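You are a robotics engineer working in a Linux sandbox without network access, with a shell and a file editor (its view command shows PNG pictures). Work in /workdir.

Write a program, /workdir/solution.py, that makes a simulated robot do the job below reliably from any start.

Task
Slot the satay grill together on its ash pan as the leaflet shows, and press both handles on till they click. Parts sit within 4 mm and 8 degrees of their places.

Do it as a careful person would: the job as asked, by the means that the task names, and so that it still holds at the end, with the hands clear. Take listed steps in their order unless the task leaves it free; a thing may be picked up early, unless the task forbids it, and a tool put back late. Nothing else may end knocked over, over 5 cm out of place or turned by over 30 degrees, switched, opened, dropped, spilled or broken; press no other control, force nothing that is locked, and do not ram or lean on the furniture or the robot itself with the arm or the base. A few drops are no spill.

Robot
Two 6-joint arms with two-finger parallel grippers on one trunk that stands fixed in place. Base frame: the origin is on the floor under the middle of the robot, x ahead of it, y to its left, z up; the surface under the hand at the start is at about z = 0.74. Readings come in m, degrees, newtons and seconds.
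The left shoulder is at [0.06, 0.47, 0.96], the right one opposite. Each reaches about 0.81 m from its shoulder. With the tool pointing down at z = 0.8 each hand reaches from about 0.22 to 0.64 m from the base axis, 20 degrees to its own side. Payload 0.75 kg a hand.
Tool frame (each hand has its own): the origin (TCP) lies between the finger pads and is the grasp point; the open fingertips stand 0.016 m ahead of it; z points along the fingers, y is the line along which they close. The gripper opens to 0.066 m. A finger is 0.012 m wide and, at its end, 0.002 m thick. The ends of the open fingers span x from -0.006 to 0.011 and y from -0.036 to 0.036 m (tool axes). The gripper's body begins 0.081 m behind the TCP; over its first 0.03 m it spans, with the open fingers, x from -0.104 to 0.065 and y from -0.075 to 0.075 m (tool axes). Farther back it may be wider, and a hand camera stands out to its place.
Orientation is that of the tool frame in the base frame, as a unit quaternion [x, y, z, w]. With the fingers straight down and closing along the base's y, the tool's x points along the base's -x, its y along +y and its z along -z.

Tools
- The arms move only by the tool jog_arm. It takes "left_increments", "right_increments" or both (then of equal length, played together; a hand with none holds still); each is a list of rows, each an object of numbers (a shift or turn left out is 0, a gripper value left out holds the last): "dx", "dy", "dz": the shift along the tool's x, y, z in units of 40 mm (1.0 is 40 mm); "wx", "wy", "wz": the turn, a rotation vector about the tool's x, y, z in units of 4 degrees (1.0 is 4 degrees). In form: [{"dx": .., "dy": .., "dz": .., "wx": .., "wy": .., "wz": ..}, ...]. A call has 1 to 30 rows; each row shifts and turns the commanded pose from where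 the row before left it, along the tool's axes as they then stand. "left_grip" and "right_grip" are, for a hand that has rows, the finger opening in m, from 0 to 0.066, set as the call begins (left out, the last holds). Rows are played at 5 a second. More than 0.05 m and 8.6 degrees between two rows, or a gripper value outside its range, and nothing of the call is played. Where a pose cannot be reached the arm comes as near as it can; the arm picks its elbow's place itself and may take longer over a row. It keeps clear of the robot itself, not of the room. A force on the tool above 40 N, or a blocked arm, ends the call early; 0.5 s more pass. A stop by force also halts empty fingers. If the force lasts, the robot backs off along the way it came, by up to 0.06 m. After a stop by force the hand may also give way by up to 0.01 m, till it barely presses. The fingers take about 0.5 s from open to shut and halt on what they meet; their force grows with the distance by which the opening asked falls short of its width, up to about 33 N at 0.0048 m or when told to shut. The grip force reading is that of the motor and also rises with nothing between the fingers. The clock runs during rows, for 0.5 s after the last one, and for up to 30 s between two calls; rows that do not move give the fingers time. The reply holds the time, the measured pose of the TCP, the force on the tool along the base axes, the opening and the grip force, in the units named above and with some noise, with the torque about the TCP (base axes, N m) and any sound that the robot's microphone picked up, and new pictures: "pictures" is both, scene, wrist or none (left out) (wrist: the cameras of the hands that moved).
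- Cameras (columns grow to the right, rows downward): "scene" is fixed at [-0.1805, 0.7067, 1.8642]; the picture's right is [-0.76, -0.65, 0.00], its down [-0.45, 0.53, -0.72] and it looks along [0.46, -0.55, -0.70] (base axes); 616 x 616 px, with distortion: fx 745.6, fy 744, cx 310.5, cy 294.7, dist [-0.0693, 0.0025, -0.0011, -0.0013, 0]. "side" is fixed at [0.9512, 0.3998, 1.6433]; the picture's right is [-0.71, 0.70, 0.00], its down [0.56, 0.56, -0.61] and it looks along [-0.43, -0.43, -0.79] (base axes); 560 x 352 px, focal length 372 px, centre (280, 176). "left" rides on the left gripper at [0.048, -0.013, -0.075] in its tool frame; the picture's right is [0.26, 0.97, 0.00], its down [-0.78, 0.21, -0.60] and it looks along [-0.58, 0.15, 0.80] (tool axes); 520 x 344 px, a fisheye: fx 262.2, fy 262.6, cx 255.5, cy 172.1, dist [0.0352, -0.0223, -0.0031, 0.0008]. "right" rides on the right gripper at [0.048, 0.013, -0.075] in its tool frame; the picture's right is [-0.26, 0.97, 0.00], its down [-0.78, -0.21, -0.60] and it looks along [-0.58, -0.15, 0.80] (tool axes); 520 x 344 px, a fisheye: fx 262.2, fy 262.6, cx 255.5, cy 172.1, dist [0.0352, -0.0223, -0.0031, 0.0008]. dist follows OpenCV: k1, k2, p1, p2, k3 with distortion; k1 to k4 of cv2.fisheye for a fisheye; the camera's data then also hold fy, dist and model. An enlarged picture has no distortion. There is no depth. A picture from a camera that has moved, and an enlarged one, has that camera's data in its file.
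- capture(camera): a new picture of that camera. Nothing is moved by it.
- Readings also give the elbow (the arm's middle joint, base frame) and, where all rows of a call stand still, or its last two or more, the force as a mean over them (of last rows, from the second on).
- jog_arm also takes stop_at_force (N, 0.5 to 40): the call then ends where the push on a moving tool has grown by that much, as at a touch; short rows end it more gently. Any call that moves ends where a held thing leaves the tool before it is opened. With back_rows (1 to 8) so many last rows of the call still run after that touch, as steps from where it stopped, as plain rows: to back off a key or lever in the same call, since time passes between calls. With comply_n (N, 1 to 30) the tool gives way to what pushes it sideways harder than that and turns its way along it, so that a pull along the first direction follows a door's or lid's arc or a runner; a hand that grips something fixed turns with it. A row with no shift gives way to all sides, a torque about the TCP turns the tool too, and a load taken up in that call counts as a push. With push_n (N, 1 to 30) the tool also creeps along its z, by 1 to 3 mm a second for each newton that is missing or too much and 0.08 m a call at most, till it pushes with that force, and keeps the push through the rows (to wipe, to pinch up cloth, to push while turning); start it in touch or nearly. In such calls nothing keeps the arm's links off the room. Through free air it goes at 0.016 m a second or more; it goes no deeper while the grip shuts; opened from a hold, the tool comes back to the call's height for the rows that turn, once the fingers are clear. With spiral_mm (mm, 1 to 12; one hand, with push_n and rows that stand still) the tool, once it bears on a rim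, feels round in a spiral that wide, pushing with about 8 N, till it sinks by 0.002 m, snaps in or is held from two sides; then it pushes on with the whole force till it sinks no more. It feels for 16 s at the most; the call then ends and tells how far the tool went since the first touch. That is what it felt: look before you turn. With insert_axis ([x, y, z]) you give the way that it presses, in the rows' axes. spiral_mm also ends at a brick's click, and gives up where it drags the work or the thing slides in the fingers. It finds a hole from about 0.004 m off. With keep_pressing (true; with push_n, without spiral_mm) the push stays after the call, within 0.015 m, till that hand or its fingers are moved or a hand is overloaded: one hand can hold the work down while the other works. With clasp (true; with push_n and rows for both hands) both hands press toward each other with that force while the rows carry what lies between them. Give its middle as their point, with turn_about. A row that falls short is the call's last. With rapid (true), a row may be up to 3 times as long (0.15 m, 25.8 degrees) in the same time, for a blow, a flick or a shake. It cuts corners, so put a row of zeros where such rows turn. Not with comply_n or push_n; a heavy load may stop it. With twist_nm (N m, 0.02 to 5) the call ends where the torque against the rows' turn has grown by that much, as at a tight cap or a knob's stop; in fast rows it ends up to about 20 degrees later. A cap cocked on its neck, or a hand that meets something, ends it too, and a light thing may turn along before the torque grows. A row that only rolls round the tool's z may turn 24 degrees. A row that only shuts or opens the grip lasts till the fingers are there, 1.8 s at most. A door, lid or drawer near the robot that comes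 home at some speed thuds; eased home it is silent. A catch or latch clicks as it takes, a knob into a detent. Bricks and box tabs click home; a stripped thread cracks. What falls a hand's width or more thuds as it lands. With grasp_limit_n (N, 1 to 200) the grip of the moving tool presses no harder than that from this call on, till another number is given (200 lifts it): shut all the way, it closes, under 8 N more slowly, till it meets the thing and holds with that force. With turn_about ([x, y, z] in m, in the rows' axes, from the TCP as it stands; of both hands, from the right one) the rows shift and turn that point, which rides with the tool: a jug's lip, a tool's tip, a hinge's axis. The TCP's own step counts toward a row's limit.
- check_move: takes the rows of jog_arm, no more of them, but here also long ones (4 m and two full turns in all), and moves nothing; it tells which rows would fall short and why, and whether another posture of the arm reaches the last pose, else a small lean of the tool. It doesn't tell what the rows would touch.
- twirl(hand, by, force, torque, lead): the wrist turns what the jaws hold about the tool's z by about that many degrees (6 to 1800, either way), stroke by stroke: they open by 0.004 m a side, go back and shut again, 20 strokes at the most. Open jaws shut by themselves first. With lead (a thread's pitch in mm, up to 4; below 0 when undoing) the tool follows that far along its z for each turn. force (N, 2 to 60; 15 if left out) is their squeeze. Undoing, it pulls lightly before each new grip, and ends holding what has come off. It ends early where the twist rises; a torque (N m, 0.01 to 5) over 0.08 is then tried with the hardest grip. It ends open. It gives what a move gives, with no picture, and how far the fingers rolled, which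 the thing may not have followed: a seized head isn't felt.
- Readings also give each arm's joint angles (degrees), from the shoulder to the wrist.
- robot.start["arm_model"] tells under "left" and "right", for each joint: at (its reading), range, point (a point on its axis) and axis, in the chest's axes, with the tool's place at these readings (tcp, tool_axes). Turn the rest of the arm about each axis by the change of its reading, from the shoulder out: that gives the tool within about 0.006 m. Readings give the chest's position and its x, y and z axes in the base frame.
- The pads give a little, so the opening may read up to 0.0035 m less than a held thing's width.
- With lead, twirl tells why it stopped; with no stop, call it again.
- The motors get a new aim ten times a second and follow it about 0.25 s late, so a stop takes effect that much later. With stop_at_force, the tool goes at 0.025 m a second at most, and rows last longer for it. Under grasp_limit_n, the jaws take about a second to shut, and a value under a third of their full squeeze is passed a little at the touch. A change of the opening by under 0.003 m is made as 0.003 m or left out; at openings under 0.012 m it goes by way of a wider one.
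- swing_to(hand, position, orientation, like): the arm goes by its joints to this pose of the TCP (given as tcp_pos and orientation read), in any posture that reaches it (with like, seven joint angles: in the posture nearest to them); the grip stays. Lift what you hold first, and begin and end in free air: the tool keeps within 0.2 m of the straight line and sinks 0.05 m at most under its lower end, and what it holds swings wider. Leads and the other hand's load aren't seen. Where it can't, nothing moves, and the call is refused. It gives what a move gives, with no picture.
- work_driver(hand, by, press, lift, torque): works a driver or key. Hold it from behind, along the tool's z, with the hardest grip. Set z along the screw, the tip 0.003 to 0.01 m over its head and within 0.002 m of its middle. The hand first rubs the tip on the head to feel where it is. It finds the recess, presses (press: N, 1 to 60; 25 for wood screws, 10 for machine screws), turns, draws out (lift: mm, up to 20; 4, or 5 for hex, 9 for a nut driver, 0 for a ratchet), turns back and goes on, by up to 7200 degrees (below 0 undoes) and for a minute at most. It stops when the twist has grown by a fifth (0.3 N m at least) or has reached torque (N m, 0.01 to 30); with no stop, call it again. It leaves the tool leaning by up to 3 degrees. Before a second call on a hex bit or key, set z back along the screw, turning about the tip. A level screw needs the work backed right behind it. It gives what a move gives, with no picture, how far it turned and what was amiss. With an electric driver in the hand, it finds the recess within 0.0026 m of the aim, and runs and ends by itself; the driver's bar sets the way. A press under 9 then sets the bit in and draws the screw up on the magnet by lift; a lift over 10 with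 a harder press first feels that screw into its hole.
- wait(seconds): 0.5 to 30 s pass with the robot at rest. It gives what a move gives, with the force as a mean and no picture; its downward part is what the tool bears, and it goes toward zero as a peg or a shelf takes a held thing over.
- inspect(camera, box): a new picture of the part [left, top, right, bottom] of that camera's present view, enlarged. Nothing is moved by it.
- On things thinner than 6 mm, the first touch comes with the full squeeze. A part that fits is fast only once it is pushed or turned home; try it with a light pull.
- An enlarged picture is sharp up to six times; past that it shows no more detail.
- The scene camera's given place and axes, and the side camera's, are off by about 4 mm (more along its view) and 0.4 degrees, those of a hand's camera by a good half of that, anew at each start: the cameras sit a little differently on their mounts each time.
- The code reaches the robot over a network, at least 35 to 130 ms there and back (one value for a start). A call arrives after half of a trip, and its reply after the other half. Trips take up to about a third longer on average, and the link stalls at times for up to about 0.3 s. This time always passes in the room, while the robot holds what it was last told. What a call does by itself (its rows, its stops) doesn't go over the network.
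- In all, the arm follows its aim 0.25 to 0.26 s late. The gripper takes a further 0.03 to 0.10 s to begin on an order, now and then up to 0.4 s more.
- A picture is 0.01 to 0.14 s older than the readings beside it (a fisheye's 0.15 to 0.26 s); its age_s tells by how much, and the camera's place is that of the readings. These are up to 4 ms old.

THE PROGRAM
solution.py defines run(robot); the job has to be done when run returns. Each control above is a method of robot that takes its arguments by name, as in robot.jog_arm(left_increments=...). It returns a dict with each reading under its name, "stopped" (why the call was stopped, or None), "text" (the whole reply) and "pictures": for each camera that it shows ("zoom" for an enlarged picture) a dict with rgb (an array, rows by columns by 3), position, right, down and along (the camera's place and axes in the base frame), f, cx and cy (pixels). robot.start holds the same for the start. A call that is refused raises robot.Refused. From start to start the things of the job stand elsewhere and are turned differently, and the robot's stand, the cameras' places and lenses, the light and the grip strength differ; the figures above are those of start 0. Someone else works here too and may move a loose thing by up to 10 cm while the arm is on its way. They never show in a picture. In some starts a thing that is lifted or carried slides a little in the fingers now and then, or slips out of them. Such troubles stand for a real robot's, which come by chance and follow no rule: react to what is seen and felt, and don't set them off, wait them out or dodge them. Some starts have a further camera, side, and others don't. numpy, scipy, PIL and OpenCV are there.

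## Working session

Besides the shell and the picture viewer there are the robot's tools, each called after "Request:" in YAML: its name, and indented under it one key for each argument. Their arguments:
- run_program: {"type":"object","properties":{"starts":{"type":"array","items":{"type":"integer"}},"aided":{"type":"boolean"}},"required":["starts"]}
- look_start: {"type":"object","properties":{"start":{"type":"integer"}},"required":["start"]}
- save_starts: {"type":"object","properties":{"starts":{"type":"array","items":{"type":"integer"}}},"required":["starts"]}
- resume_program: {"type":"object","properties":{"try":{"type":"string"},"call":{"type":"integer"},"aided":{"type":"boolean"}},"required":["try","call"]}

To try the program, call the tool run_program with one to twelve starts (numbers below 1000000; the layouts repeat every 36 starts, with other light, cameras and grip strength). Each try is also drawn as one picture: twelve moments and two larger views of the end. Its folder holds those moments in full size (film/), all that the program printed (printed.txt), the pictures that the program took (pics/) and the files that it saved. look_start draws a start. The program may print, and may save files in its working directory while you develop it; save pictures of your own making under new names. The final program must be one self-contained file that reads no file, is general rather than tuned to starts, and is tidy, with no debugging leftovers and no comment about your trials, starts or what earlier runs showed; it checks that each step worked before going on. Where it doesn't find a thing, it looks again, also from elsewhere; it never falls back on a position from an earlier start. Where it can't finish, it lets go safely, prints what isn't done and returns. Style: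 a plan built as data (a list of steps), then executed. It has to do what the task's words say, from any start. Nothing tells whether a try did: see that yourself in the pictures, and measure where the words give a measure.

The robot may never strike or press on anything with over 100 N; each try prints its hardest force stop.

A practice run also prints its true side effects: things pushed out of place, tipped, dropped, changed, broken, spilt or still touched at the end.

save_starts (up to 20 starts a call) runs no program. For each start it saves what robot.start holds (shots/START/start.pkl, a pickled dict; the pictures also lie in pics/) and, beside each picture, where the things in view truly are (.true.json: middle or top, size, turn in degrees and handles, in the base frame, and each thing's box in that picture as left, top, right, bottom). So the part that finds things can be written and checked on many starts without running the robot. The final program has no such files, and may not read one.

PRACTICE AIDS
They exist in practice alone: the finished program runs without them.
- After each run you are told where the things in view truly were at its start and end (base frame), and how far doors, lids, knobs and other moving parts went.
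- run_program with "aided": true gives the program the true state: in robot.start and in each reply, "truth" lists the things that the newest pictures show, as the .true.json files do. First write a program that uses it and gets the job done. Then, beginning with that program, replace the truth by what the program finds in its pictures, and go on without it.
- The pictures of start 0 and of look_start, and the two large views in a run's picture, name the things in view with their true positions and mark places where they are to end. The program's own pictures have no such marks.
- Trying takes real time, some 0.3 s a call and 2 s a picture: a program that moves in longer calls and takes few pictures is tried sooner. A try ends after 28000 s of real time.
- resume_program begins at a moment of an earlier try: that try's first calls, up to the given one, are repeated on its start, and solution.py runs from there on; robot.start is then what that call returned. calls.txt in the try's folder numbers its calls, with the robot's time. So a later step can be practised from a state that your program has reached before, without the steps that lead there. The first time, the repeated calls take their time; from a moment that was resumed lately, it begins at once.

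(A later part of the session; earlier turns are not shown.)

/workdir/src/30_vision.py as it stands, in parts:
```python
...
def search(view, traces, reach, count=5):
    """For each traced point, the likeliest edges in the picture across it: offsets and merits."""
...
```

```bash
cd /workdir; cat src/50_cell.py
```

```text
# --------------------------------------------------------------------- the work place

def tool_pose(place, heading=0, lean=0, spin=0):
    """The tool pointing down, leant forward towards a heading, and spun about its own axis."""
    return pose(place, turn(Z, heading) @ turn(Y, 180 - lean) @ turn(Z, spin))


# Hand poses for the calibration: along the board, height, heading, lean, spin and opening.
SURVEY = [(0.25, 0.22, 0, 0, 0, 0.066), (0.22, 0.20, 45, 5, 45, 0.04), (0.14, 0.20, 85, 30, 100, 0.02),
          (0.05, 0.20, 50, 40, 150, 0.066), (0.08, 0.19, 0, 30, 70, 0.03), (0.06, 0.19, 30, 10, -10, 0.066)]
# Poses of a hand's camera that show the origin a little above the picture's middle, clear of the fingers.
VIEWPOINTS = np.array([tool_pose((0, 0, 0), heading, lean, spin) @ pose(-distance * Z) @ turned(X, -10)
                       for heading in range(0, 360, 20) for lean in (10, 28, 45, 62)
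                       for spin in range(0, 360, 45) for distance in (0.21, 0.28, 0.36)])
FIXED_DOUBT, HAND_DOUBT = spread(0.7, 0.01), spread(1.5, 0.3)


class Cell:
    """The robot, the things in front of it, and the means to look at them and to move among them."""

    def __init__(self, robot):
        self.robot = robot
        self.arms = [Arm(robot, name) for name in HANDS]
        self.cameras = {name: Frame(camera_pose(picture), doubt=spread(5, 0.4))
                        for name, picture in robot.start["pictures"].items() if name not in HANDS}
        self.fixed_cameras = list(self.cameras)
        self.cameras.update({arm.name: arm.camera for arm in self.arms})
        self.lenses = {name: View(robot.start["pictures"][name], frame) for name, frame in self.cameras.items()}
        self.board = Frame(pose((0.5, 0, BOARD_TOP)), shape=BOARD, kind="kitting board")
        self.pan = Frame(pose((*np.multiply(NEST, MM), 0)), self.board, PAN)
        self.table = Frame(pose(), self.board, TABLE, traced=False)
        self.furniture = [self.table, Frame(pose(), shape=PLATFORM, traced=False)]
        self.furniture += [Frame(pose(), self.table, shape, traced=False) for shape in (WALL, KEEP_OUT)]
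        self.leaflet = Frame(pose((0.19, 0, TABLE.high[2])), self.table, LEAFLET, traced=False)
        self.parts = [Frame(pose((x * MM, y * MM, 0), turn(Z, yaw)), self.board, SHAPES[kind], kind=kind)
                      for kind, x, y, yaw in RACKS]

    def other(self, arm):
        return self.arms[1 - self.arms.index(arm)]

    def things(self):
        return [self.board, self.pan, self.leaflet] + self.furniture + self.parts

    def limbs(self):
        return [body for arm in self.arms for body in arm.gripper + arm.links]

    def bodies(self):
        return self.things() + self.limbs()

    # Pictures.

    def picture(self, camera):
        return View(self.robot.capture(camera=camera)["pictures"][camera], self.cameras[camera])

    def close_up(self, camera, centre, radius):
        """An enlarged picture of the ball around centre, cut from inside the camera's view."""
        lens = self.lenses[camera]
        half = lens.focal[0] * np.arctan(radius / np.linalg.norm(centre - lens.frame.pose[:3, 3]))
        half = np.clip(half, lens.size[0] / 12, lens.size[1] * (0.42 if lens.fisheye else 0.49))
        room = lens.size / 2 * (np.array([0.75, 0.9]) if lens.fisheye else 1) - half
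        middle = np.clip(lens.project(centre), lens.size / 2 - room, lens.size / 2 + room)
        box = np.r_[middle - half, middle + half].astype(int).tolist()
        return View(self.robot.inspect(camera=camera, box=box)["pictures"]["zoom"], lens.frame)

    def look(self, arms, centre, radius):
        """Pictures of the ball around centre from these hands and from the fixed cameras."""
        for arm in arms:
            if not arm.still:
                arm.rest()
        views = [self.picture(arm.name) if np.linalg.norm(arm.camera.pose[:3, 3] - centre) < 1.6 * radius or arm.held
                 else self.close_up(arm.name, centre, radius) for arm in arms]
        fixed = [self.close_up(name, centre, radius).frozen([], FIXED_DOUBT) for name in self.fixed_cameras]
        self.check_board(fixed)
        return views + fixed

    def check_board(self, views):
        """Follow the board if the fixed cameras show that it has been pushed."""
        before, scores = self.board.local, []
        for millimetres, degrees in ((0.7, 0.05), (8, 1)):
            self.board.local, self.board.doubt = before, level_doubt(before, millimetres, degrees, 0.01, 0.01)
            scores.append(fit(views, self.bodies(), [self.board], [self.board, self.pan]))
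        self.board.local = before
        if scores[1] > 1.4 * scores[0] + 10:
            self.follow_board([before])

    def board_views(self, camera):
        return [self.close_up(camera, apply(self.board.pose, (0, y, 0.02)), 0.2) for y in (-0.28, 0, 0.28)]

    def follow_board(self, guesses):
        """Measure by the fixed cameras where the board has slid to, starting from each of these poses."""
        views = [view.frozen([], FIXED_DOUBT) for name in self.fixed_cameras for view in self.board_views(name)]
        found = []
        for T in guesses:
            self.board.local, self.board.doubt = T, level_doubt(T, 6, 0.8, 0.01, 0.01)
            found.append((fit(views, self.bodies(), [self.board], [self.board, self.pan], guesses=60), self.board.local))
        self.board.local = best(found)
        log('BOARD AT', mmdeg(untwist(inverse(self.table.pose) @ self.board.pose)), [round(f[0]) for f in found])

    def measure(self, views, arms, doubts):
        """Fit these hands, and the things whose doubts are given, to fresh views."""
        lenses = [view.frame for view in views if view.frame.parent is None]
        doubts = {**doubts, **{arm.hand: arm.doubt() for arm in arms}, **{frame: FIXED_DOUBT for frame in lenses}}
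        for frame, doubt in doubts.items():
            frame.doubt = doubt
        for arm in arms:
            arm.hand.local = arm.modelled(arm.joints, arm.errors)
        fit(views, self.bodies(), list(doubts), guesses=24, rounds=4)
        for arm, view in zip(arms, views):
            if arm.trim is None and view.match > 0.6 and view.seen > 40:
                arm.calibrate()
            arm.believe_sighting()

    # Calibration.

    def find_board(self):
        """Find the board in the fixed cameras, then set those cameras right by it."""
        views, found = [self.picture(name) for name in self.fixed_cameras], []
        for x, y, yaw in itertools.product(np.arange(0.40, 0.65, 0.04), np.arange(-0.18, 0.16, 0.04), (0,)):
            self.board.local, self.board.doubt = pose((x, y, BOARD_TOP), turn(Z, yaw)), spread((15, 15, 1), (0.2, 0.2, 2))
            found.append((fit(views[:1], self.bodies(), [self.board], guesses=4), self.board.local))
        T = best(found)
        self.board.local = pose((*T[:2, 3], BOARD_TOP), turn(Z, np.arctan2(T[1, 0], T[0, 0]) / DEG))
        for name, view in zip(self.fixed_cameras, views):
            view.frame.doubt = spread(10, 0.6)
            fit([view], self.bodies(), [view.frame], self.things(), guesses=30)
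        if views[0].match < 0.4:
            raise Trouble("the kitting board is not in sight")
        for name, view in zip(self.fixed_cameras, views):
            closer = self.board_views(name)
            view.frame.doubt = spread(4, 0.2)
            fit(closer, self.bodies(), [view.frame], self.things())
            log('fixed camera', name, [(round(v.seen), round(v.match, 2)) for v in [view] + closer])
        self.table.attach(None)
        self.find_leaflet(views)

    def find_leaflet(self, views):
        """Find where the leaflet stands behind the board, so as to keep clear of it."""
        others, found = [body for body in self.bodies() if body is not self.leaflet], []
        for x, y in itertools.product((0.2, 0.25), np.arange(-0.16, 0.17, 0.04)):
            trial = Frame(pose((x, y, TABLE.high[2])), self.table, LEAFLET, spread((20, 20, 2), (0.2, 0.5, 6)))
            found.append((fit(views, others + [trial], [trial]), trial.local))
        self.leaflet.local = best(found)
        log('leaflet', mmdeg(untwist(self.leaflet.local)))

    def calibrate(self, arm):
        """Learn the camera's seat from the fingers, and the arm's errors from views of the board."""
        shots = []
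        for y, height, heading, lean, spin, opening in SURVEY:
            place = apply(self.board.pose, (-0.08, arm.side * y, height))
            tries = (tool_pose(place + share * (arm.shoulder - place) * (1, 1, 0), -arm.side * heading, lean, -arm.side * spin)
                     for share in np.arange(0, 0.5, 0.02))
            self.travel(arm, arm.joints_for(next(T for T in tries if arm.stretch(T) < 0.57)), grip=opening)
            shots.append((arm.joints, arm.opening, self.picture(arm.name)))
        arm.seat_camera(shots)

        def sight(shot):
            arm.joints, opening, view = shot
            arm.posture(arm.joints, opening)
            arm.hand.doubt = arm.doubt() + spread(1.5, 0.3)
            return fit([view], self.bodies(), [arm.hand], self.things(), guesses=60, rounds=5)

        for shot in sorted(shots, key=sight, reverse=True):
            sight(shot)
            log('  sight', round(shot[2].seen), round(shot[2].match, 2), mmdeg(untwist(inverse(arm.modelled(arm.joints, arm.errors)) @ arm.hand.local)))
            if shot[2].match > 0.55:
                arm.calibrate()
        arm.read(arm.reply)
        log('errors', arm.errors[:6], mmdeg(arm.errors[6:12]), mmdeg(arm.errors[12:]))
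        if len(arm.sightings) < 3:
            raise Trouble(f"the {arm.name} hand's camera does not make out the board")

    # Moving among the things.

    def room(self, arm, q, opening=None, ignore=(), enough=0.03):
        """The clearance that the arm and its load would have at these joint angles."""
        other = self.other(arm)
        movers = arm.gripper + arm.links + ([arm.held] if arm.held else [])
        arm.posture(q, arm.opening if opening is None else opening)
        least = clearance([b for b in movers if b not in ignore],
                          [b for b in self.things() + other.gripper + other.links if b not in movers and b not in ignore], enough)
        arm.posture(arm.joints, arm.opening)
        return least

    def route(self, arm, goal):
        """Rows of joint angles that lead to the goal clear of everything, or None."""
        ends = [(arm.chain(q)[-1], self.room(arm, q)) for q in (arm.joints, goal)]
        if ends[1][1] < 0:
            return None

        def clear(q, margin):
            T = arm.chain(q)[-1]
            needed = min([margin] + [room - MM + 0.1 * max(gap(T, end)[0] - 0.03, 0) for end, room in ends])
            return self.room(arm, q, enough=margin + MM) >= needed

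        @functools.cache
        def leg(a, b, margin):
            a, b = np.array(a), np.array(b)
            marks = [arm.chain(a + (b - a) * share)[-1] for share in np.linspace(0, 1, 7)]
            rows = 6 * max(max(np.divide(gap(A, B), (0.042, 7.5))) for A, B in zip(marks, marks[1:]))
            path = list(arm.tacked(a, [a + (b - a) * share for share in eased(rows)])) if rows > 1e-6 else []
            return path if all(clear(q, margin) and clear((q + last) / 2, margin) for q, last in zip(path, [a] + path)) else None

        def lifts(q):
            """Joint angles with a bent elbow that raise the hand more and more, by the shoulder or straight up."""
            swung = [arm.bent(q) + np.array([0, -1, 0, 0, 0.3, 0]) * angle for angle in (7, 15, 28)]
            risen = [arm.bent(arm.solve(shifted(arm.chain(q)[-1], height * Z))) for height in (0.05, 0.11, 0.18)]
            return [tuple(arm.bent(q))] + [tuple(np.clip(r, *JOINT_RANGE.T)) for pair in zip(swung, risen) for r in pair]

        outs, ins = lifts(arm.joints), lifts(goal)
        pairs = sorted(itertools.product(range(len(outs)), repeat=2), key=sum)
        detours = [[]] if gap(ends[0][0], ends[1][0])[0] < 0.06 and abs(goal[0] - arm.joints[0]) < 4 else []
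        detours += [[outs[i], *via, ins[j]] for via in ([], [(*RESTING[:5], goal[5])]) for i, j in pairs]
        for margin, detour in itertools.product((0.025, 0.012), detours):
            stations = [tuple(arm.joints), *detour, tuple(goal)]
            legs = [(a, b, margin) for a, b in zip(stations, stations[1:])]
            if all(leg(*part) is not None for part in legs[-1:] + legs):
                return [q for part in legs for q in leg(*part)] or [goal]
        return None

    def travel(self, arm, goal, **options):
        """Go to joint angles through free air; the other arm makes way if it has to."""
        path, other = self.route(arm, goal), self.other(arm)
        if path is None and np.abs(other.joints - RESTING)[:3].max() > 5:
            other.follow(self.route(other, np.r_[RESTING[:5], other.joints[5]]) or [other.joints])
            path = self.route(arm, goal)
        if path is None:
            raise Trouble(f"the {arm.name} arm finds no free way")
        arm.trim = None
        if arm.follow(path, **options):
            raise Trouble(f"the {arm.name} arm is held up")
        log('travel', arm.name, len(path), 'err', arm.joints - goal)

    def withdraw(self):
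        """Bring the empty hands out of the way."""
        for arm in self.arms:
            if not arm.held and np.abs(arm.joints - RESTING)[:5].max() > 5:
                self.travel(arm, np.r_[RESTING[:5], arm.joints[5]])

    def glide(self, arm, goal, pace=0.012, within=1.2 * MM, point=(0, 0, 0), tries=4, **options):
        """Move straight through free air till a point that rides with the tool is where it should be."""
        for k in range(tries):
            stopped = arm.follow(arm.line(goal, pace), **options)
            miss = gap(arm.hand.pose @ pose(point), goal @ pose(point))
            if miss[0] < within and miss[1] < 600 * within:
                break
        log('glide', arm.name, k + 1, 'miss %.2f mm %.2f deg' % (miss[0] / MM, miss[1]), stopped or '')

    def aim_camera(self, arm, points, dislike, postures=()):
        """Bring an arm's camera to where it sees these points, from a direction that is little disliked.

        The arm keeps clear of the given postures of the other one. Tells whether it found such a place.
        """
        other, centre = self.other(arm), (points.min(0) + points.max(0)) / 2
        eyes = np.concatenate([pose(centre) @ VIEWPOINTS, [arm.camera.pose]])
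        tools, offsets = eyes @ inverse(arm.camera.local), eyes[:, :3, 3] - centre
        joints = arm.joints_for(tools)
        costs = (arm.strain(tools) + 8 * np.linalg.norm(offsets, axis=1) + dislike(unit(offsets))
                 + np.sqrt(np.abs(joints - arm.joints).max(1) / 150))
        least, choice, free = np.inf, None, 0
        for k in np.argsort(costs)[:300]:
            if costs[k] >= least or free > 30:
                break
            rooms = []
            for q in [*postures, other.joints]:
                other.posture(q, other.opening)
                rooms.append(self.room(arm, joints[k], WIDE_OPEN) if min(rooms, default=1) >= 0.03 else 0)
            if min(rooms) >= 0.03:
                arm.posture(joints[k], WIDE_OPEN)
                cost, free = costs[k] + 6 * (1 - visible(self.lenses[arm.name], self.bodies(), points).mean()), free + 1
                arm.posture(arm.joints, arm.opening)
                if cost < least:
                    least, choice = cost, k
        log('aim', arm.name, least, free, offsets[choice] if choice is not None else None)
        if choice is not None and (choice < len(VIEWPOINTS) or arm.opening < WIDE_OPEN - 4 * MM):
            self.travel(arm, joints[choice])
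            if arm.opening < WIDE_OPEN - 4 * MM:
                arm.rest(2, grip=WIDE_OPEN)
        return choice is not None
```

```bash
cd /workdir; cat src/40_arm.py
```

```text
# ------------------------------------------------------------------------------- arms

UPPER_ARM_END, FOREARM_LENGTH, HAND_LENGTH = np.array([0.0595, 0, 0.3]), 0.3, 0.1997
JOINT_RANGE = np.array([(-60, 110), (-60, 70), (20, 160), (-150, 150), (10, 123), (-172, 172)])
FULL_REACH, EASY_REACH, WIDE_OPEN = 0.603, 0.56, 0.066
RESTING = np.array([15.0, -10, 100, 0, 85, 15])
GIVE = np.array([0, 0.3, 0.2, 0.6, 0.6, 0.6])  # degrees for each newton metre
# With the elbow straighter than this, the friction of shoulder and elbow reads as a force that
# stops the arm if they turn against each other. So there they are always urged the same way.
STRAIGHT_ELBOW, URGE = 55, np.array([0, -0.2, 0.4, 0, -0.2, 0])
SINKING = np.array([0, 10.4, 5.2, 0, 0, 0]) * MM  # of the wrist for each degree, at full stretch


class Servo:
    """Learns by how much each soft joint stays behind its command, from friction and from weight.

    The state is: the error of the commanded pose, the friction, a drifting rest and the give
    under a load (six numbers each), the arm's own sag (four), and how the shoulder's friction
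    grows with what it bears.
    """

    def __init__(self):
        self.state = np.r_[np.zeros(6), 0.15, 1.15, 0.4, 0.17, 0.22, 0.17, np.zeros(6), GIVE, 2.8, 2.5, 1.1, 1.0, 0.085]
        self.doubt = block_diag(spread((2, 2, 10), (1, 1, 0.2)), np.diag(np.r_[
            0.04, 0.15, 0.08, 0.05, 0.05, 0.05, np.full(6, 0.05), 0, 0.08, 0.1, 0.3, 0.3, 0.3, 0.5, 1.5, 0.5, 2.0, 0.025] ** 2))

    @staticmethod
    def terms(q, ways, load):
        """The matrix that gives command minus angle from the state, for joints that move these ways."""
        slant = np.sin(np.cumsum([q[1] + 11, q[2] - 11, q[4] * np.cos(q[3] * DEG)]) * DEG) * (-0.3, -0.3, -0.1)
        sag = np.zeros((6, 4))
        sag[[1, 1, 2, 4], range(4)] = slant[0] + slant[1], slant[2], slant[1], slant[2]
        binding = np.eye(6)[1] * ways * (abs(slant @ (19, 13, 7) + load[1]) - 7)
        return np.c_[np.zeros((6, 6)), np.diag(ways), np.eye(6), np.diag(load), sag, binding]

    def unsettle(self, degrees):
        self.doubt[12:18, 12:18] += np.diag(np.square(degrees * np.array([0.5, 2, 1, 1, 1, 1])))

    def lose_command(self):
        self.doubt[:6], self.doubt[:, :6] = 0, 0
        self.doubt[:6, :6] = spread((2.5, 2.5, 6), 0.5)

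    def learn(self, terms, lead, aim):
        """Take in a measured lead, given how the joints follow the aim; gives the correction of the command."""
        noise = aim @ spread(0.6, 0.16) @ aim.T + 0.06 ** 2 * np.eye(len(lead))
        gain = self.doubt @ terms.T @ np.linalg.inv(terms @ self.doubt @ terms.T + noise)
        self.state += gain @ (lead - terms @ self.state)
        self.doubt -= gain @ terms @ self.doubt
        correction = twist(self.state[:6])
        self.state[:6] = 0
        return correction


class Arm:
    """One arm: its kinematics, their calibration by its camera, and its moves."""

    def __init__(self, robot, name):
        self.robot, self.name, self.side = robot, name, 1 if name == "left" else -1
        start = robot.start
        self.shoulder = np.add(start["chest position"], start["arm_model"][name]["point"][1]).round(3)
        self.errors, self.sightings, self.trim = np.zeros(18), [], None
        self.error_prior = block_diag(np.diag(np.square([1.3, 0.6, 0.8, 3.5, 2, 2.5])), spread((12, 12, 5), 0.3), spread(0.7, 0.2))
        self.error_doubt = self.error_prior
        self.hand = Frame(pose(), shape=PALM, traced=False)
        self.tips = [Frame(pose(), self.hand, FINGER_TIPS[s]) for s in SIGNS]
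        self.gripper = [self.hand] + self.tips + [Frame(pose(), tip, FINGER_ROOTS[s], traced=False)
                                                  for s, tip in zip(SIGNS, self.tips)]
        self.links = [Frame(pose(), shape=shape, traced=False) for shape in (UPPER_ARM, FOREARM)]
        self.held, self.held_width, self.servo, self.still, self.heard_click = None, 0, Servo(), True, False
        self.read(start)
        self.command = self.chain(self.joints)[-1]
        self.anchor = pose(self.command[:3, 3])
        self.camera = Frame(inverse(self.command) @ camera_pose(start["pictures"][name]), self.hand)

    # Kinematics, as the motors have them and as they truly are.

    def chain(self, q):
        upper = turn(Z, -self.side * q[0]) @ turn(Y, q[1])
        lower = upper @ turn(Y, q[2]) @ turn(Z, -self.side * q[3])
        hand = lower @ turn(Y, q[4]) @ turn(Z, -self.side * q[5])
        elbow = self.shoulder + upper @ UPPER_ARM_END
        tcp = elbow + FOREARM_LENGTH * lower[:, 2] + HAND_LENGTH * hand[:, 2]
        return pose(self.shoulder, upper), pose(elbow, lower), pose(tcp, hand)

    def solve(self, T):
        """Joint angles for one pose of the tool, or for a stack of them."""
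        x, y, z = (T[..., :3, 3] - HAND_LENGTH * T[..., :3, 2] - self.shoulder).T
        a, b, c = np.linalg.norm(UPPER_ARM_END), FOREARM_LENGTH, np.sqrt(x * x + y * y + z * z)
        crook = np.arctan2(UPPER_ARM_END[0], UPPER_ARM_END[2])
        rise, bend = np.arccos(np.clip([(a * a + c * c - b * b) / (2 * a * c), (c * c - a * a - b * b) / (2 * a * b)], -1, 1))
        heading, pitch = np.arctan2(y, x), np.arccos(z / c) - rise
        forearm = Rotation.from_euler("ZY", np.stack([heading, pitch + bend], -1)).as_matrix()
        u, v, w = (forearm.swapaxes(-1, -2) @ T[..., :3, :3]).T
        return np.stack([-self.side * heading, pitch - crook, bend + crook, -self.side * np.arctan2(w[1], w[0]),
                         np.arccos(np.clip(w[2], -1, 1)), -self.side * np.arctan2(v[2], -u[2])], -1) / DEG

    def swung(self, q, shoulder, elbow):
        """These joint angles with the shoulder and the elbow turned on, and the hand pointing as before."""
        before, after = (self.chain(angles)[-1] for angles in (q, q + np.array([0, shoulder, elbow, 0, 0, 0])))
        return self.solve(shifted(before, apply(after, -HAND_LENGTH * Z) - apply(before, -HAND_LENGTH * Z)))

    def bent(self, q):
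        """These joint angles, with the hand drawn nearer if the elbow is too straight."""
        more = STRAIGHT_ELBOW + 2 - q[2]
        return self.swung(q, -more / 2, more) if more > 1 else q

    def stand(self, errors):
        return pose(self.shoulder) @ twist(errors[6:12]) @ pose(-self.shoulder)

    def modelled(self, q, errors):
        return self.stand(errors) @ self.chain(q + errors[:6])[-1] @ twist(errors[12:])

    def trimmed(self, T):
        return T if self.trim is None else self.trim @ T

    def motor_pose(self, T):
        return inverse(self.trimmed(self.stand(self.errors))) @ T @ inverse(twist(self.errors[12:]))

    def joints_for(self, T):
        return self.solve(self.motor_pose(T)) - self.errors[:6]

    def stretch(self, T):
        """Distance from the shoulder to the wrist with the tool at T."""
        T = self.motor_pose(T)
        return np.linalg.norm(T[..., :3, 3] - HAND_LENGTH * T[..., :3, 2] - self.shoulder, axis=-1)

    def leant_to(self, T, stretch, most):
        """The pose T, turned by so many degrees at the most, so that the arm's stretch comes near to this."""
        reach = unit(apply(T, -HAND_LENGTH * Z) - self.shoulder)
        axis = np.cross(T[:3, 2], reach)
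        angle = (self.stretch(T) - stretch) / (HAND_LENGTH * np.linalg.norm(axis) + MM) / DEG
        return pose(T[:3, 3], turn(unit(axis), np.clip(angle, -most, most)) @ T[:3, :3])

    def strain(self, T):
        """How awkward it is to hold the tool at T; inf where the arm cannot.

        Near full stretch the joints' friction reads as a large force, which stops the arm.
        """
        stretch, q = self.stretch(T), self.joints_for(T)
        room = np.minimum(q - JOINT_RANGE[:, 0], JOINT_RANGE[:, 1] - q).min(-1)
        strain = (np.maximum([(stretch - EASY_REACH) / 0.014, (stretch - 0.58) / 0.0045, (18 - room) / 9], 0) ** 3).sum(0)
        return np.where((stretch > FULL_REACH - 3 * MM) | (room < 2), np.inf, strain)

    def posture(self, q, opening):
        """Set the arm's frames to these joint angles and this opening of the fingers."""
        for link, T in zip(self.links, self.chain(q + self.errors[:6])):
            link.local = self.stand(self.errors) @ T
        self.hand.local = self.trimmed(self.modelled(q, self.errors))
        for s, tip in zip(SIGNS, self.tips):
            tip.local = pose(Y * s * opening / 2)

    def sensitivity(self, q):
        back = inverse(self.modelled(q, self.errors))
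        moves = np.array([back @ self.modelled(q, self.errors + 1e-6 * e) for e in np.eye(len(self.errors))])
        return moves[:, [0, 1, 2, 2, 0, 1], [3, 3, 3, 1, 2, 0]].T / 1e-6

    def doubt(self):
        J = self.sensitivity(self.joints)
        return J @ self.error_doubt @ J.T + spread(0.8, 0.15)

    def seat_camera(self, shots):
        """Learn how the camera sits on the hand from the fingers' outlines in some shots."""
        camera, told, found = self.camera, self.camera.local, []
        for q, opening, view in shots:
            self.posture(q, opening)
            camera.local, camera.doubt = told, spread((2.5, 2.5, 5), 0.25)
            found.append((fit([view], self.gripper, [camera], guesses=150, rounds=5), camera.local))
        camera.local, camera.doubt = best(found), spread(1, 0.25)
        for q, opening, view in shots * 2:
            self.posture(q, opening)
            camera.doubt = camera.doubt + spread(0.1, 0.005)
            fit([view], self.gripper, [camera])
        log('mount', self.name, camera.local[:3, 3] / MM, [round(v.match, 2) for _, _, v in shots])

    def calibrate(self):
        """Take the hand's pose as it was just seen, and fit the arm's errors to all such sightings."""
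        self.sightings = self.sightings[:10] + self.sightings[10:][-25:] + [(self.joints, self.hand.local, self.hand.doubt)]
        for _ in range(3 if len(self.sightings) < 6 else 1):
            total = np.linalg.inv(self.error_prior)
            pull = -total @ self.errors
            for q, seen, doubt in self.sightings:
                J, miss = self.sensitivity(q), untwist(inverse(self.modelled(q, self.errors)) @ seen)
                weight = np.linalg.inv(doubt + spread(0.5, 0.08))
                if len(self.sightings) >= 6:
                    weight /= np.sqrt(1 + miss @ weight @ miss / 12)
                total, pull = total + J.T @ weight @ J, pull + J.T @ weight @ miss
            self.error_doubt = np.linalg.inv(total)
            self.errors = self.errors + self.error_doubt @ pull

    def believe_sighting(self):
        """Let small moves from here on start from the hand's pose as it was just seen."""
        self.trim = self.hand.local @ inverse(self.modelled(self.joints, self.errors))

    # Readings and moves.

    def read(self, reply):
        """Take the joint angles from a reply, sharpened by the tool's pose, which is read more finely."""
        q = np.delete(reply[self.name + "_joint angles"], 2).astype(float)
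        told = pose(reply[self.name + "_tcp_pos"], Rotation.from_quat(reply[self.name + "_orientation"]).as_matrix())
        back = inverse(self.chain(q)[-1])
        J = np.array([untwist(back @ self.chain(q + 0.01 * e)[-1]) / 0.01 for e in np.eye(6)]).T
        weight = np.linalg.inv(spread(0.12, 0.04))
        self.joints = q + np.linalg.solve(J.T @ weight @ J + np.eye(6) / 0.035 ** 2, J.T @ weight @ untwist(back @ told))
        self.opening, self.reply = reply[self.name + "_width"], reply
        self.posture(self.joints, self.opening)

    def send(self, commands, **options):
        """Play commanded joint angles, one for each row. Tells whether the robot stopped short."""
        rows, poses = [], [self.command]
        for q in commands:
            start, goal = poses[-1], self.chain(q)[-1]
            count = int(max(np.divide(gap(start, goal), (0.048, 8.3)))) + 1
            for k in range(count):
                poses.append(blend(start, goal, (k + 1) / count))
                step = untwist(inverse(poses[-2]) @ poses[-1]) / np.repeat([0.04, 4 * DEG], 3)
                rows.append(dict(zip(("dx", "dy", "dz", "wx", "wy", "wz"), step.round(7).tolist())))
        if "grip" in options:
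            options[self.name + "_grip"] = float(options.pop("grip"))
        for first in range(0, len(rows), 30):
            self.read(self.robot.jog_arm(**{self.name + "_increments": rows[first:first + 30]}, **options))
            self.command, self.still = poses[-1], False
            self.heard_click |= bool(re.search("heard:.*(snap|click)", self.reply["text"]))
            log_reply(self)
            stopped = self.reply["stopped"] or "out of reach" in self.reply["text"]
            if stopped:
                self.command = self.chain(self.joints + 0.8 * self.lead(self.joints))[-1]
                self.anchor = pose(self.command[:3, 3])
                self.servo.lose_command()
                break
        if self.held and self.opening < 0.4 * self.held_width:
            raise Trouble(f"the {self.held.kind} slipped out of the {self.name} hand")
        return bool(stopped)

    def levers(self, q, point):
        """The torques with which the joints make a point of the tool push with one newton along each axis."""
        upper, lower, hand = self.chain(q)
        axes = [-self.side * Z, upper[:3, 1], upper[:3, 1], -self.side * lower[:3, 2], lower[:3, 1], -self.side * hand[:3, 2]]
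        pivots = [self.shoulder] * 2 + [lower[:3, 3]] + [apply(hand, -HAND_LENGTH * Z)] * 3
        return np.cross(axes, apply(hand, point) - pivots)

    def terms(self, q, ways):
        """The servo model's terms, with the load that the hand holds."""
        part = self.held
        load = self.levers(q, apply(part.local, part.shape.middle)) @ Z * WEIGHTS[part.kind] if part else np.zeros(6)
        return self.servo.terms(q, ways, load)

    def lead(self, q, ways=0):
        """By how much the command has to be ahead of joints that move these ways."""
        return self.terms(q, ways * np.ones(6)) @ self.servo.state

    def tacked(self, start, path):
        """The path, changed so that near full stretch shoulder and elbow take turns, first the one that lifts."""
        def crossing(step):
            change = step[1] - step[0]
            return np.sign(change[2]) * (change[1] * change[2] < -1e-9 and min(step[0][2], step[1][2]) < STRAIGHT_ELBOW)

        for crossed, steps in itertools.groupby(zip([start, *path], path), crossing):
            (first, *_), rows = zip(*steps)
            top = np.minimum(first, rows[-1])
            up, down = (first - top) @ SINKING, (rows[-1] - top) @ SINKING
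            if crossed and min(up, down) > 2 * MM:
                between = first + (rows[-1] - first) * up / (up + down)
                top = self.swung(between, *(top - between)[1:3])
                distance = gap(self.chain(first)[-1], self.chain(rows[-1])[-1])[0]
                pace = np.clip(distance / len(rows), 4 * MM, (up + down) / len(rows))
                rows = [a + (b - a) * share for a, b, way in ((first, top, up), (top, rows[-1], down)) for share in eased(way / pace)]
            yield from rows

    def follow(self, path, free=True, **options):
        """Run through joint angles, one set for each row, leading each joint by what it stays behind.

        In free air, the outcome teaches the servo model.
        """
        before, path, commands, ways, sinking = self.joints, list(self.tacked(self.joints, path)), [], np.zeros(6), 0
        for q, last in zip(path, [before, *path]):
            ways = np.clip(ways + (q - last) / (0.05, 0.04, 0.1, 0.15, 0.15, 0.2), -1, 1)
            sinking = np.clip(sinking + (q - last) @ SINKING / (0.4 * MM), -1, 1)
            if q[2] < STRAIGHT_ELBOW:
                ways[1:3], q = sinking, q + sinking * URGE
            commands.append(q + self.lead(q, ways))
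        stopped = self.send(commands + commands[-1:], **options)
        self.servo.unsettle(0.01 + 0.008 * np.sqrt(np.abs(self.joints - before)))
        if free and not stopped:
            terms, commanded = self.terms(self.joints, ways), self.solve(self.command)
            nudges = np.array([twist(e) for e in np.eye(6) * 1e-5])
            terms[:, :6] = (commanded - self.solve(self.anchor @ nudges @ inverse(self.anchor) @ self.command)).T / 1e-5
            aim = (commanded - self.solve(self.command @ nudges)).T / 1e-5
            moved = self.joints - before
            telling = (np.abs(ways) == 1) & ((np.abs(moved) > 0.1) | ((path[-1] - self.joints) * ways > 0.06))
            telling[1:3] &= path[-1][2] >= STRAIGHT_ELBOW or moved[1:3] * sinking > 0.1
            correction = self.servo.learn(terms[telling], (commanded - self.joints)[telling], aim[telling])
            self.command = self.anchor @ correction @ inverse(self.anchor) @ self.command
        return stopped

    def rest(self, rows=1, **options):
        """Command the joints to where they are, so that they neither creep nor push."""
        q = self.joints + 0.5 * URGE * (self.joints[2] < STRAIGHT_ELBOW)
        self.send([q + self.lead(q)] * rows, **options)
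        self.still = True

    def push(self, T, direction, forces):
        """Push along a direction with the fingertips at T, with one of these forces in each row."""
        q = self.joints_for(T)
        ways = np.clip((q - self.joints_for(shifted(T, -3 * MM * direction))) / 0.1, -1, 1)
        give = GIVE * (self.levers(q, FINGERTIP) @ direction)
        return self.send(q + self.lead(q, ways) + np.outer(forces, give))

    def line(self, goal, pace, start=None):
        """Joint angles along the straight way to a pose, at about pace metres a row."""
        start = self.hand.pose if start is None else start
        distance, angle = gap(start, goal)
        return [self.joints_for(blend(start, goal, share)) for share in eased(max(distance, angle / 200) / pace)]


def eased(rows):
    """Shares of a way for a move of about so many rows that starts and ends gently."""
    count = int(np.ceil(rows + min(rows, 2)))
    speed = np.minimum(np.minimum(np.arange(count) + 1, (count - 0.6 - np.arange(count)) * 0.8), 2)
    return np.cumsum(speed) / speed.sum() if count else np.ones(1)


def clearance(movers, others, enough=0.03):
    """The least distance between two sets of bodies, looked at up to enough."""
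    least = enough
    others = [(b.shape, b.pose) for b in others]
    boxes = np.array([apply(T, shape.box) for shape, T in others])
    lows, highs = boxes.min(1), boxes.max(1)
    for mover in movers:
        T = mover.pose
        box = apply(T, mover.shape.box)
        for k in np.flatnonzero(np.maximum(lows - box.max(0), box.min(0) - highs).max(1) < least):
            between = inverse(others[k][1]) @ T
            for one, other, M in ((mover.shape, others[k][0], between), (others[k][0], mover.shape, inverse(between))):
                points = apply(M, one.skin)
                points = points[((points > other.low - enough) & (points < other.high + enough)).all(1)]
                least = min(least, other.outside(points).min(initial=enough))
    return least
```

```bash
cd /workdir; cat dev/t24.py; echo ------; cat dev/t26.py; echo ------; cat dev/t25.py; echo -----; cat dev/ed.py; cat dev/stub.py; cat dev/build.py
```

```text
# replay all observations of a run with a hook: hook(fitter, part, views, doubt, call)
import sys;sys.path.insert(0,'/workdir/dev')
import lib
from lib import *
from multiprocessing import Pool
def replay(run,hook,kinds):
    lib.log=lib.snap=lib.dump=lambda *a:None
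    out=[];obs=Fitter.observe;look=Cell.look;V=[None]
    def look2(s,*a): V[0]=look(s,*a);return V[0]
    def obs2(s,arms,part,doubt,*a,**k):
        ok=obs(s,arms,part,doubt,*a,**k);keep=part.local,part.seen,part.match,part.doubt
        out.append((run,R.n,hook(s,part,V[0],doubt)));part.local,part.seen,part.match,part.doubt=keep;return ok
    Fitter.observe,Cell.look=obs2,look2;R=Replay(run,0)
    for s in sorted(glob.glob(f'/workdir/runs/{run}/state_*.pkl'),key=lambda s:int(re.findall(r'(\d+)\.pkl',s)[0])):
        R.n=int(re.findall(r'(\d+)\.pkl',s)[0]);Rec(R);f=undump(s);patch(f)
        step=next((p for p in PLAN if p.name not in f.fitted),None)
        if step and step.kind in kinds:
            try: f.advance(step)
            except (SystemExit,Trouble,KeyError): pass
    Fitter.observe,Cell.look=obs,look
    return out
def hook(f,part,views,doubt):
    t=time.time();T=part.local;m0=part.match;S=[]
    for x in np.arange(-96,97,8):
        part.local,part.doubt=T@pose(x*MM*X),doubt+spread((4,0,0),0)
        s=fit(views,f.cell.bodies(),[part],[part]);S.append((round(s,1),round(part.match,2),round(part.seen),round((inverse(T)@part.local)[0,3]/MM,1)))
    far=[s for s in S if abs(s[3])>3]
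    return round(m0,2),S[12],max(far),max(far,key=lambda s:s[1]),round(time.time()-t,1)
def one(r): return replay(r,hook,['bar'])
if __name__=='__main__':
    R=sum(Pool(2).map(one,sys.argv[1:]),[]);pickle.dump(R,open('/tmp/R.pkl','wb'));print(len(R))
    for r in sorted(R,key=lambda r:r[2][1][0]-r[2][2][0])[:28]: print(r[0],r[1],*r[2])
------
import sys;sys.path.insert(0,'/workdir/dev')
import lib
from lib import *
from multiprocessing import Pool
lib.log=lambda *a:None
def one(f):
    c,V,low,high=undump(f);o=[]
    for kind in('grate','handle'):
        h=Hunt(kind,V,c.things(),low,high)
        for _ in range(5):
            p=h.next() if sum(p.kind==kind for p in c.parts)<2 else None
            if p: c.parts.append(p)
    for sl in (0,1):
        h=Hunt('bar',V,c.things(),low,high);h.stains=[Stains(v,c.things(),h.shape.material[0],sl,h.points) for v in V];n=0;s=''
        for k in range(16):
            T,m=h.guess();h.penalty[h.shape.outside_box(apply(inverse(T),h.points))<4*MM]+=.3
            T=h.shape.spun(T,turned(X,-np.arctan2(T[2,1],T[2,2])/DEG));sc,p=h.trial(T);ok=sc>35 and p.match>.7
            if not ok or m<.5 or sc<70 or k>4: s+=f" {k}:{'+' if ok else '-'}{m:.2f}/{sc:.0f}/{p.match:.2f}"
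            if ok:
                n+=1;h.things.append(p)
                for st in h.stains: st.explain(p)
            if n==5: break
        o.append(f'{n}{s}')
    return f[16:-4],o
if __name__=='__main__':
    for f,o in Pool(2).map(one,sorted(glob.glob('/workdir/v/hunt_*.pkl'))):
        if o!=['5','5']: print(f,'\n  ',o[0][:330],'\n  ',o[1][:330])
------
import sys;sys.path.insert(0,'/workdir/dev')
import lib
from lib import *
from multiprocessing import Pool
def one(run):
    lib.log=lib.snap=lambda *a:None
    r=Rec(Replay(run,0));f=Fitter(r)
    # follow the recorded calls whatever the program asks for
    def jog(**k):
        R=r.r
        while R.L[R.n+1][0]=='jog_arm': R.n+=1
        n=R.n
        while R.L[n][0] not in('jog_arm','start'): n-=1
        for a in f.cell.arms: a.read(R.L[n][2])
        return dict(R.L[n][2],stopped=None)
    r.r.jog_arm=jog;Cell.travel=lambda s,a,g,**k:(setattr(a,'trim',None),jog());Cell.aim_camera=lambda s,a,*k:s.travel(a,0);Cell.withdraw=lambda s:[s.travel(a,0) for a in s.arms]
    def stop(s,kind,views,things,low,high):
        dump((f.cell,views,low,high),f'/workdir/v/hunt_{run}.pkl');raise SystemExit('ok')
    Hunt.__init__=stop
    try: f.prepare()
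    except SystemExit as e: return run[4:]+' '+str(e)
if __name__=='__main__':
    print(Pool(2).map(one,[os.path.basename(d) for p in sys.argv[1:] for d in sorted(glob.glob('/workdir/runs/'+p+'*'))]))
-----
def sub(f,a,b,n=1):
    import glob
    if '/' not in f: f=glob.glob(f'/workdir/src/{f}*')[0]
    s=open(f).read(); assert a in s,(f,a); open(f,'w').write(s.replace(a,b,n))
def cut(f,a,b,new):
    import glob
    f=glob.glob(f'/workdir/src/{f}*')[0];s=open(f).read();i=s.index(a);j=s.index(b,i) if b else len(s);open(f,'w').write(s[:i]+new+s[j:])
import sys;sys.path.insert(0,'/workdir/dev')
import lib
run=lib.wrap(lib.run)
import glob,re
out=[]
for f in sorted(glob.glob('/workdir/src/*.py')):
    out.append(''.join(l for l in open(f) if not re.match(r'\s*((if .*|else): )?(log|snap|dump|log_reply)\(',l)).strip('\n'))
s='\n\n\n'.join(out)+'\n'
assert not re.search(r'\b(?<!\.)(log|snap|dump|log_reply|mmdeg|describe)\(',s)
compile(s,'solution.py','exec');open('/workdir/solution.py','w').write(s);print(len(s.split('\n')),'lines')
```

```bash
cd /workdir; for d in runs/02[123]_start*; do echo -n "${d#runs/}: "; grep -h -a "slot " $d/log.txt $d/printed.txt 2>/dev/null | sed -E 's/.*slot //; s/ +/ /g; s/nan ?//g; s/True/T/; s/False/F/; s/([0-9]\.[0-9]{2})[0-9e+-]*/\1/g' | tr '\n' '|' | cut -c1-330; echo; done; ls runs/023_start37 | grep -v -E "jpg|state" 
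```

```text
021_start10: -0.99 T [ 0.02 0.01 0.01 0.01 0.01 0. 0.02 0. 0. ]|-2.36 F []|2.36 F [0. 0. 0. ]|0.99 T []|-0.99 T [ 0. 0.01 0. 0. 0. 0. 0.01]|-0.00 F [ 0. 0.04 0.03 0.04]|0.00 F []|0.99 T []|

021_start11: -0.99 T [0.03 0.01 0.01 0.01 0.02 0. 0.01 0.01 0.02 0.01]|-0.00 F [0. ]|0.00 F []|0.99 T []|-0.99 T [ 0.01 0. 0.01 0. 0.01 0. 0.01]|-0.00 F []|0.00 F []|0.99 T []|

021_start12: -0.99 T [ 0.02 0. 0. -0. 0. 0. 0. 0. ]|-0.00 F [ -0.01 -0.01 -0. -0. ]|0.00 F []|0.99 T []|-0.94 T [ 0.01 0.02 0.01 0.01 0.01 ]|-0.27 F [ 0. 0. 0.01 0. 0.01 0.01 0. 0. 0. ]|0.27 F []|0.94 T []|

021_start14: -0.99 T [ 0.02 0. 0.01 0.02 0. 0. 0.02 0. 0.02]|-0.00 F [ 0.06 0.03 0. 0.01 0. ]|0.00 F []|0.99 T []|-0.99 T [0. 0. 0. 0. ]|-0.00 F [ 0.28 ]|0.00 F []|0.99 T []|-0.99 T [0. 0.01 0.02 0. 0. 0.01 0. 0. 0. ]|-0.00 F []|0.00 F []|0.99 T []|

021_start17: -0.95 T [0. 0. 0. 0. 0.02]|-0.22 F [-0.02 -0. -0. -0. ]|0.22 F []|0.95 T []|-0.99 F [ 0. 0. 0. 0.]|-0.00 T [0.]|0.00 T [1.01]|

021_start3: -0.99 T [ 0.01 0.01 0.02 0.02]|-0.00 F [0. 0. 0. 0.]|0.00 F []|0.99 T []|-0.97 T [ 0.01 0.01 0. ]|-0.12 F []|0.12 F []|0.97 T []|

021_start4: -0.99 T [ 0.01 0.02 0.02]|-0.00 F []|0.00 F []|0.99 T []|-0.97 T [ 0.02 ]|-0.00 F []|0.00 F []|0.97 T []|

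021_start5: -0.99 F [ 0.05 0.06 0.06 0.05 0.06 0.05 0.05]|-0.00 T [0.]|0.00 T [ 0.25 0.73 0.44 0.59 0.79 0.52 0.75 0.47]|-0.99 T [ 0.01 0.01 0.01 0.02 0.02 0. 0.01 0. ]|-0.00 F [ 0.01 0.02 0.02 0. ]|0.00 F []|0.99 T []|-0.99 T [ 0. 0.01 -0. 0.02 0.01 0.01 0.04]|-0.00 F []|0.00 F [ 0. 0.02 0.01]|0.99 T []|

021_start6: -0.99 T [ 0.01 -0. 0. 0.01 0. 0. 0. 0.01 0. 0. 0. ]|-0.00 F [-0.01 0. -0. -0. 0. ]|0.00 F []|0.99 T []|-0.97 T [ 0. 0. -0. 0.01]|-0.12 F [ 0.14 0.01 0.01 0.01 0. 0.02 0. ]|0.12 F []|0.97 T []|

021_start9: -0.99 T [0. 0. 0. 0.01 0. 0.02 0. ]|-0.00 F [ -0.01 -0.01 -0. -0.01 -0. ]|0.00 F []|0.99 T []|-0.97 T [ 0.01 0.01 0.01 0.01 ]|-0.10 F []|0.10 F [ 0.01 0. ]|0.97 T []|

022_start0: -0.99 T [ 0. 0.01 0. 0.01 0.01 0.01]|-0.00 F [ 0.03 0. 0.01 0. 0.02 0. ]|0.00 F []|0.99 T []|-0.99 T [0. 0.01 0. 0. 0. 0.01 0. ]|-0.00 F [0.02 0.04 0.05 0.07 0.04 0.04]|0.00 F []|0.99 T []|

022_start10: -0.99 T [ 0.02 0.02 0.01 0.01 0.01 0. 0.02 0. 0. ]|-1.64 F []|1.64 F [0. 0. 0. ]|0.99 T []|-0.99 T [ 0. 0.01 0. 0. 0. 0. 0.01]|-0.00 F [ -0.01 0.04 0.03 0.04]|0.00 F []|0.99 T []|

022_start11: -0.99 T [0.02 0. 0.01 0.01 0.02 0.01 0.01 0.01 0.02 0.01]|-0.00 F []|0.00 F []|0.99 T []|-0.99 T [ 0. 0. 0.01 0. 0.01 0. 0. ]|-0.00 F []|0.00 F []|0.99 T []|

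022_start15: -0.99 T [ 0.01 -0. 0.02 0. 0. 0. 0.01 0. 0. 0. 0. ]|-0.00 F [ 0.16 0. 0. 0. 0. ]|0.00 F []|0.99 T []|-0.99 T [0.01 0. 0. 0. 0.01 0. 0. 0.01]|-8.30 F [ -0.01 -0.01 0.01 -0. ]|8.30 F []|0.99 T []|

022_start16: -0.99 T [0. 0. 0. 0. 0. 0. 0.01 0. 0. ]|-0.00 F [ 0.04 0.05 0.01 0.07 0.05]|0.00 F []|0.99 T []|-0.99 T [ 0.02 0.02 0.01 0.02 0.02 0. 0.02 0.01]|-0.00 F [ 0.02 0.02 0.01 0. 0. 0.01 0.02]|0.00 F []|0.99 T []|

022_start3: -0.99 T [ 0. 0.01 0.02 0.02]|-0.00 F [0. 0. 0. 0.]|0.00 F []|0.99 T []|-0.97 T [ 0. 0.01 0. ]|-0.10 F []|0.10 F []|0.97 T []|

022_start39: -0.99 T [ 0.02 ]|-0.00 F []|0.00 F []|0.99 T []|-0.97 T [0. ]|-0.12 F []|0.12 F []|0.97 T []|

022_start40: -0.99 T [ 0. 0.01 0.02 0. 0.02 0.01]|-0.00 F [ 0.01 0. ]|0.00 F [ 0.01 0. -0. ]|0.99 T []|-0.97 T [ 0.01 0.01 0. ]|-0.00 F [ 0.03 0.04 0.03]|0.00 F []|0.97 T []|

022_start6: -0.99 T [0.01 0. 0. 0. 0. 0. 0. 0.01 0. 0. 0. ]|-0.00 F [ 0. 0. 0. 0. 0. ]|0.00 F []|0.99 T []|-0.97 T [ 0.01 0. 0. 0.01]|-0.13 F [ 0.01 0.01 0.01 0. 0.02 0. ]|0.13 F []|0.97 T []|

022_start7: -0.99 T [-0. 0. 0. 0. 0. 0. 0.01 0.01]|-0.00 F [ -0.01 -0.01 -0.01 -0.01]|0.00 F []|0.99 T []|-0.95 T [0. 0. 0. ]|-0.02 F [ 0. 0.01 0. ]|0.02 F []|0.95 T []|

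023_start16: -0.99 T [0. 0. 0. 0. 0.01 0. 0.01 0. 0. ]|-0.00 F [ 0.04 0.05 0.01 0.06 0.05]|0.00 F []|0.99 T []|-0.99 T [ 0.01 0.02 0.01 0.01 0.02 0. 0.02 0.01]|-0.00 F [ 0.02 0.02 0.01 0. 0. 0.01 0.02]|0.00 F []|0.99 T []|

023_start37: -0.99 T [ 0. 0.02 0.01 0.01 0.01 0.01 0. 0.01]|-4.17 F [ 0.13 ]|4.17 F [ 0.01 0. -0.01 -0.01]|0.99 T []|-0.97 T [ 0.01 0.02 0.03 0.01 0.01 0.02 0. ]|-0.07 F [0. -0. -0. 0. 0. 0.]|0.07 F []|0.97 T []|

023_start38: -0.99 T [0. 0. 0. 0. 0. 0. 0.]|-0.00 F [ 0.15 -0.01 -0. -0. -0. -0. ]|0.00 F []|0.99 T []|-0.96 T [ 0. -0. 0. 0.01 0.01 0.01 0. ]|-0.19 F [0.05 0. 0. ]|0.19 F []|0.96 T []|

023_start39: -0.99 T [0. ]|-3.90 F []|3.90 F []|0.99 T []|-0.97 T [0. ]|-0.12 F []|0.12 F []|0.97 T []|

023_start41: -0.99 T [ 0.02 0.01 0. 0.03 -0. 0.02 0.03 0. -0. ]|-0.00 F [ 0.01 0.02 0. 0. 0.03 0.01 0.01]|0.00 F []|0.99 T []|-0.99 F [ 0.06 0.07 0.09 0.06 0.07 0.11 0.06 0.11]|-0.00 T [0.]|0.00 T [ 0.76 1.05 0.84 1.06 0.52 1. 0.57]|

023_start42: -0.99 T [0. 0. 0.01 0. 0.01 0. 0. 0.01 0.01 0. ]|-0.00 F [-0.01 -0. -0. 0. -0. ]|0.00 F []|0.99 T []|-0.97 T [ 0.01 0.01 0.01 -0. -0. ]|-0.13 F [ 0. 0.01 0. 0. 0. 0.02 0.01 0. ]|0.13 F []|0.97 T []|

023_start44: -0.99 T [0. 0. 0. 0. 0.01 0. 0. 0. 0. ]|-0.00 F [ 0.05 0. 0.04 0.01 0.02 0.04 0. ]|0.00 F []|0.99 T []|-0.99 T [ 0.02 0.03 0.02 0. 0.03 0. 0.03]|-0.00 F [ 0. 0. 0. 0. 0. 0.01 0. ]|0.00 F []|0.99 T []|

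023_start45: -0.99 T [0.01 0.02 0. 0. 0. 0. 0. 0. 0. ]|-0.00 F [ 0.01 -0.01 -0.01 -0.01 -0.01 -0.01]|0.00 F [ 0.05 ]|0.99 T []|-0.97 T [ 0. 0.01 0. 0.01 0. 0.01]|-0.10 F []|0.10 F [ 0.02 0. ]|0.97 T []|

023_start48: -0.99 T [0. 0. 0. 0. 0. 0.]|-0.00 F [0. 0. 0.]|0.00 F []|0.99 T []|-0.93 T [0. ]|-0.28 F [ 0.01 0.01 0. 0.01 0. 0. 0. ]|0.28 F []|0.93 T []|

023_start49: -0.99 F [ -0. 0. -0.01 -0.01 -0.01 -0. ]|-0.00 T [ 0.26 0.5 0.37 0.43 0.39]|-0.99 T [ 0. 0.01 0. 0. 0. ]|-6.11 F []|6.11 F [ 0.02 0.01 0.03 0.01]|0.99 T []|

023_start50: -0.99 T [ 0.01 0.03 0. 0.01 0.01]|-0.00 F [ 0.02 0.02 0.03 0.03 0.01]|0.00 F []|0.99 T []|-0.98 T [0. 0. ]|-0.15 F [ 0.15 ]|0.15 F []|0.98 T []|

023_start53: -0.96 T [-0.01 0.02 0.01 0.01 0.01 -0. ]|-0.21 F [ 0. 0. 0. 0.]|0.21 F []|0.96 T []|-0.99 F [0. 0. 0.01 0. 0. 0. ]|-0.00 T [ 0.74 ]|

calls.txt
film
film.png
log.pkl
pics
printed.txt
solution.py
```

```bash
cd /workdir; python3 - <<'E'
import re,glob,collections
R=collections.defaultdict(list)
for f in sorted(glob.glob('runs/0[12]*_start*/printed.txt')):
    if int(f[5:8])<16: continue
    for l in open(f,errors='ignore'):
        m=re.search(r'hunt ([a-z ]+) (-?[\d.]+) \[([^\]]*)\] (\d+) ([\d.]+) \[(.*)\]',l)
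        if m:
            sc=max(map(int,m[3].split(',')))
            R[m[1]].append((sc,float(m[5]),int(m[4]),float(m[2]),f[5:8]+'_'+f.split('start')[1].split('/')[0]))
for k,v in R.items():
    ok=[r for r in v if r[0]>=10 and r[1]>=.5]
    print(k,len(v),len(ok))
    print(' weak:',sorted([r for r in ok if r[0]<40 or r[1]<.72],key=lambda r:r[1]))
    print(' rej:',sorted([r for r in v if r not in ok and r[0]>5],key=lambda r:-r[0])[:12])
E
```

```text
grate 97 91
 weak: [(54, 0.51, 97, 0.32, '022_16')]
 rej: [(41, 0.39, 106, 0.28, '022_16'), (40, 0.39, 112, 0.27, '022_16'), (40, 0.46, 82, 0.3, '022_16'), (40, 0.44, 87, 0.29, '022_16'), (36, 0.42, 91, 0.29, '022_16'), (24, 0.37, 75, 0.26, '022_16')]
handle 90 90
 weak: [(39, 0.77, 24, 0.66, '022_39'), (39, 0.78, 24, 0.67, '023_39')]
 rej: []
bar 363 254
 weak: [(52, 0.52, 95, 0.48, '023_37'), (59, 0.6, 53, 0.78, '023_49'), (13, 0.68, 24, 0.27, '023_53'), (35, 0.79, 20, 0.63, '023_39'), (35, 0.8, 19, 0.62, '022_39'), (39, 0.85, 23, 0.36, '021_5'), (26, 0.93, 21, 0.59, '022_39'), (32, 0.98, 14, 0.69, '016_5'), (32, 0.98, 14, 0.71, '021_5'), (29, 1.0, 12, 0.65, '022_39'), (29, 1.0, 12, 0.65, '023_39')]
 rej: [(24, 0.44, 74, 0.87, '021_10'), (22, 0.42, 75, 0.88, '021_10'), (20, 0.32, 48, 0.87, '021_10'), (19, 0.28, 47, 0.87, '021_10'), (19, 0.28, 47, 0.88, '021_10'), (17, 0.29, 48, 0.87, '021_10'), (17, 0.25, 47, 0.87, '021_10'), (17, 0.36, 69, 0.88, '021_10'), (17, 0.27, 48, 0.88, '021_10'), (17, 0.36, 70, 0.87, '021_10'), (16, 0.27, 44, 0.88, '021_10'), (16, 0.31, 71, 0.87, '021_10')]
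```

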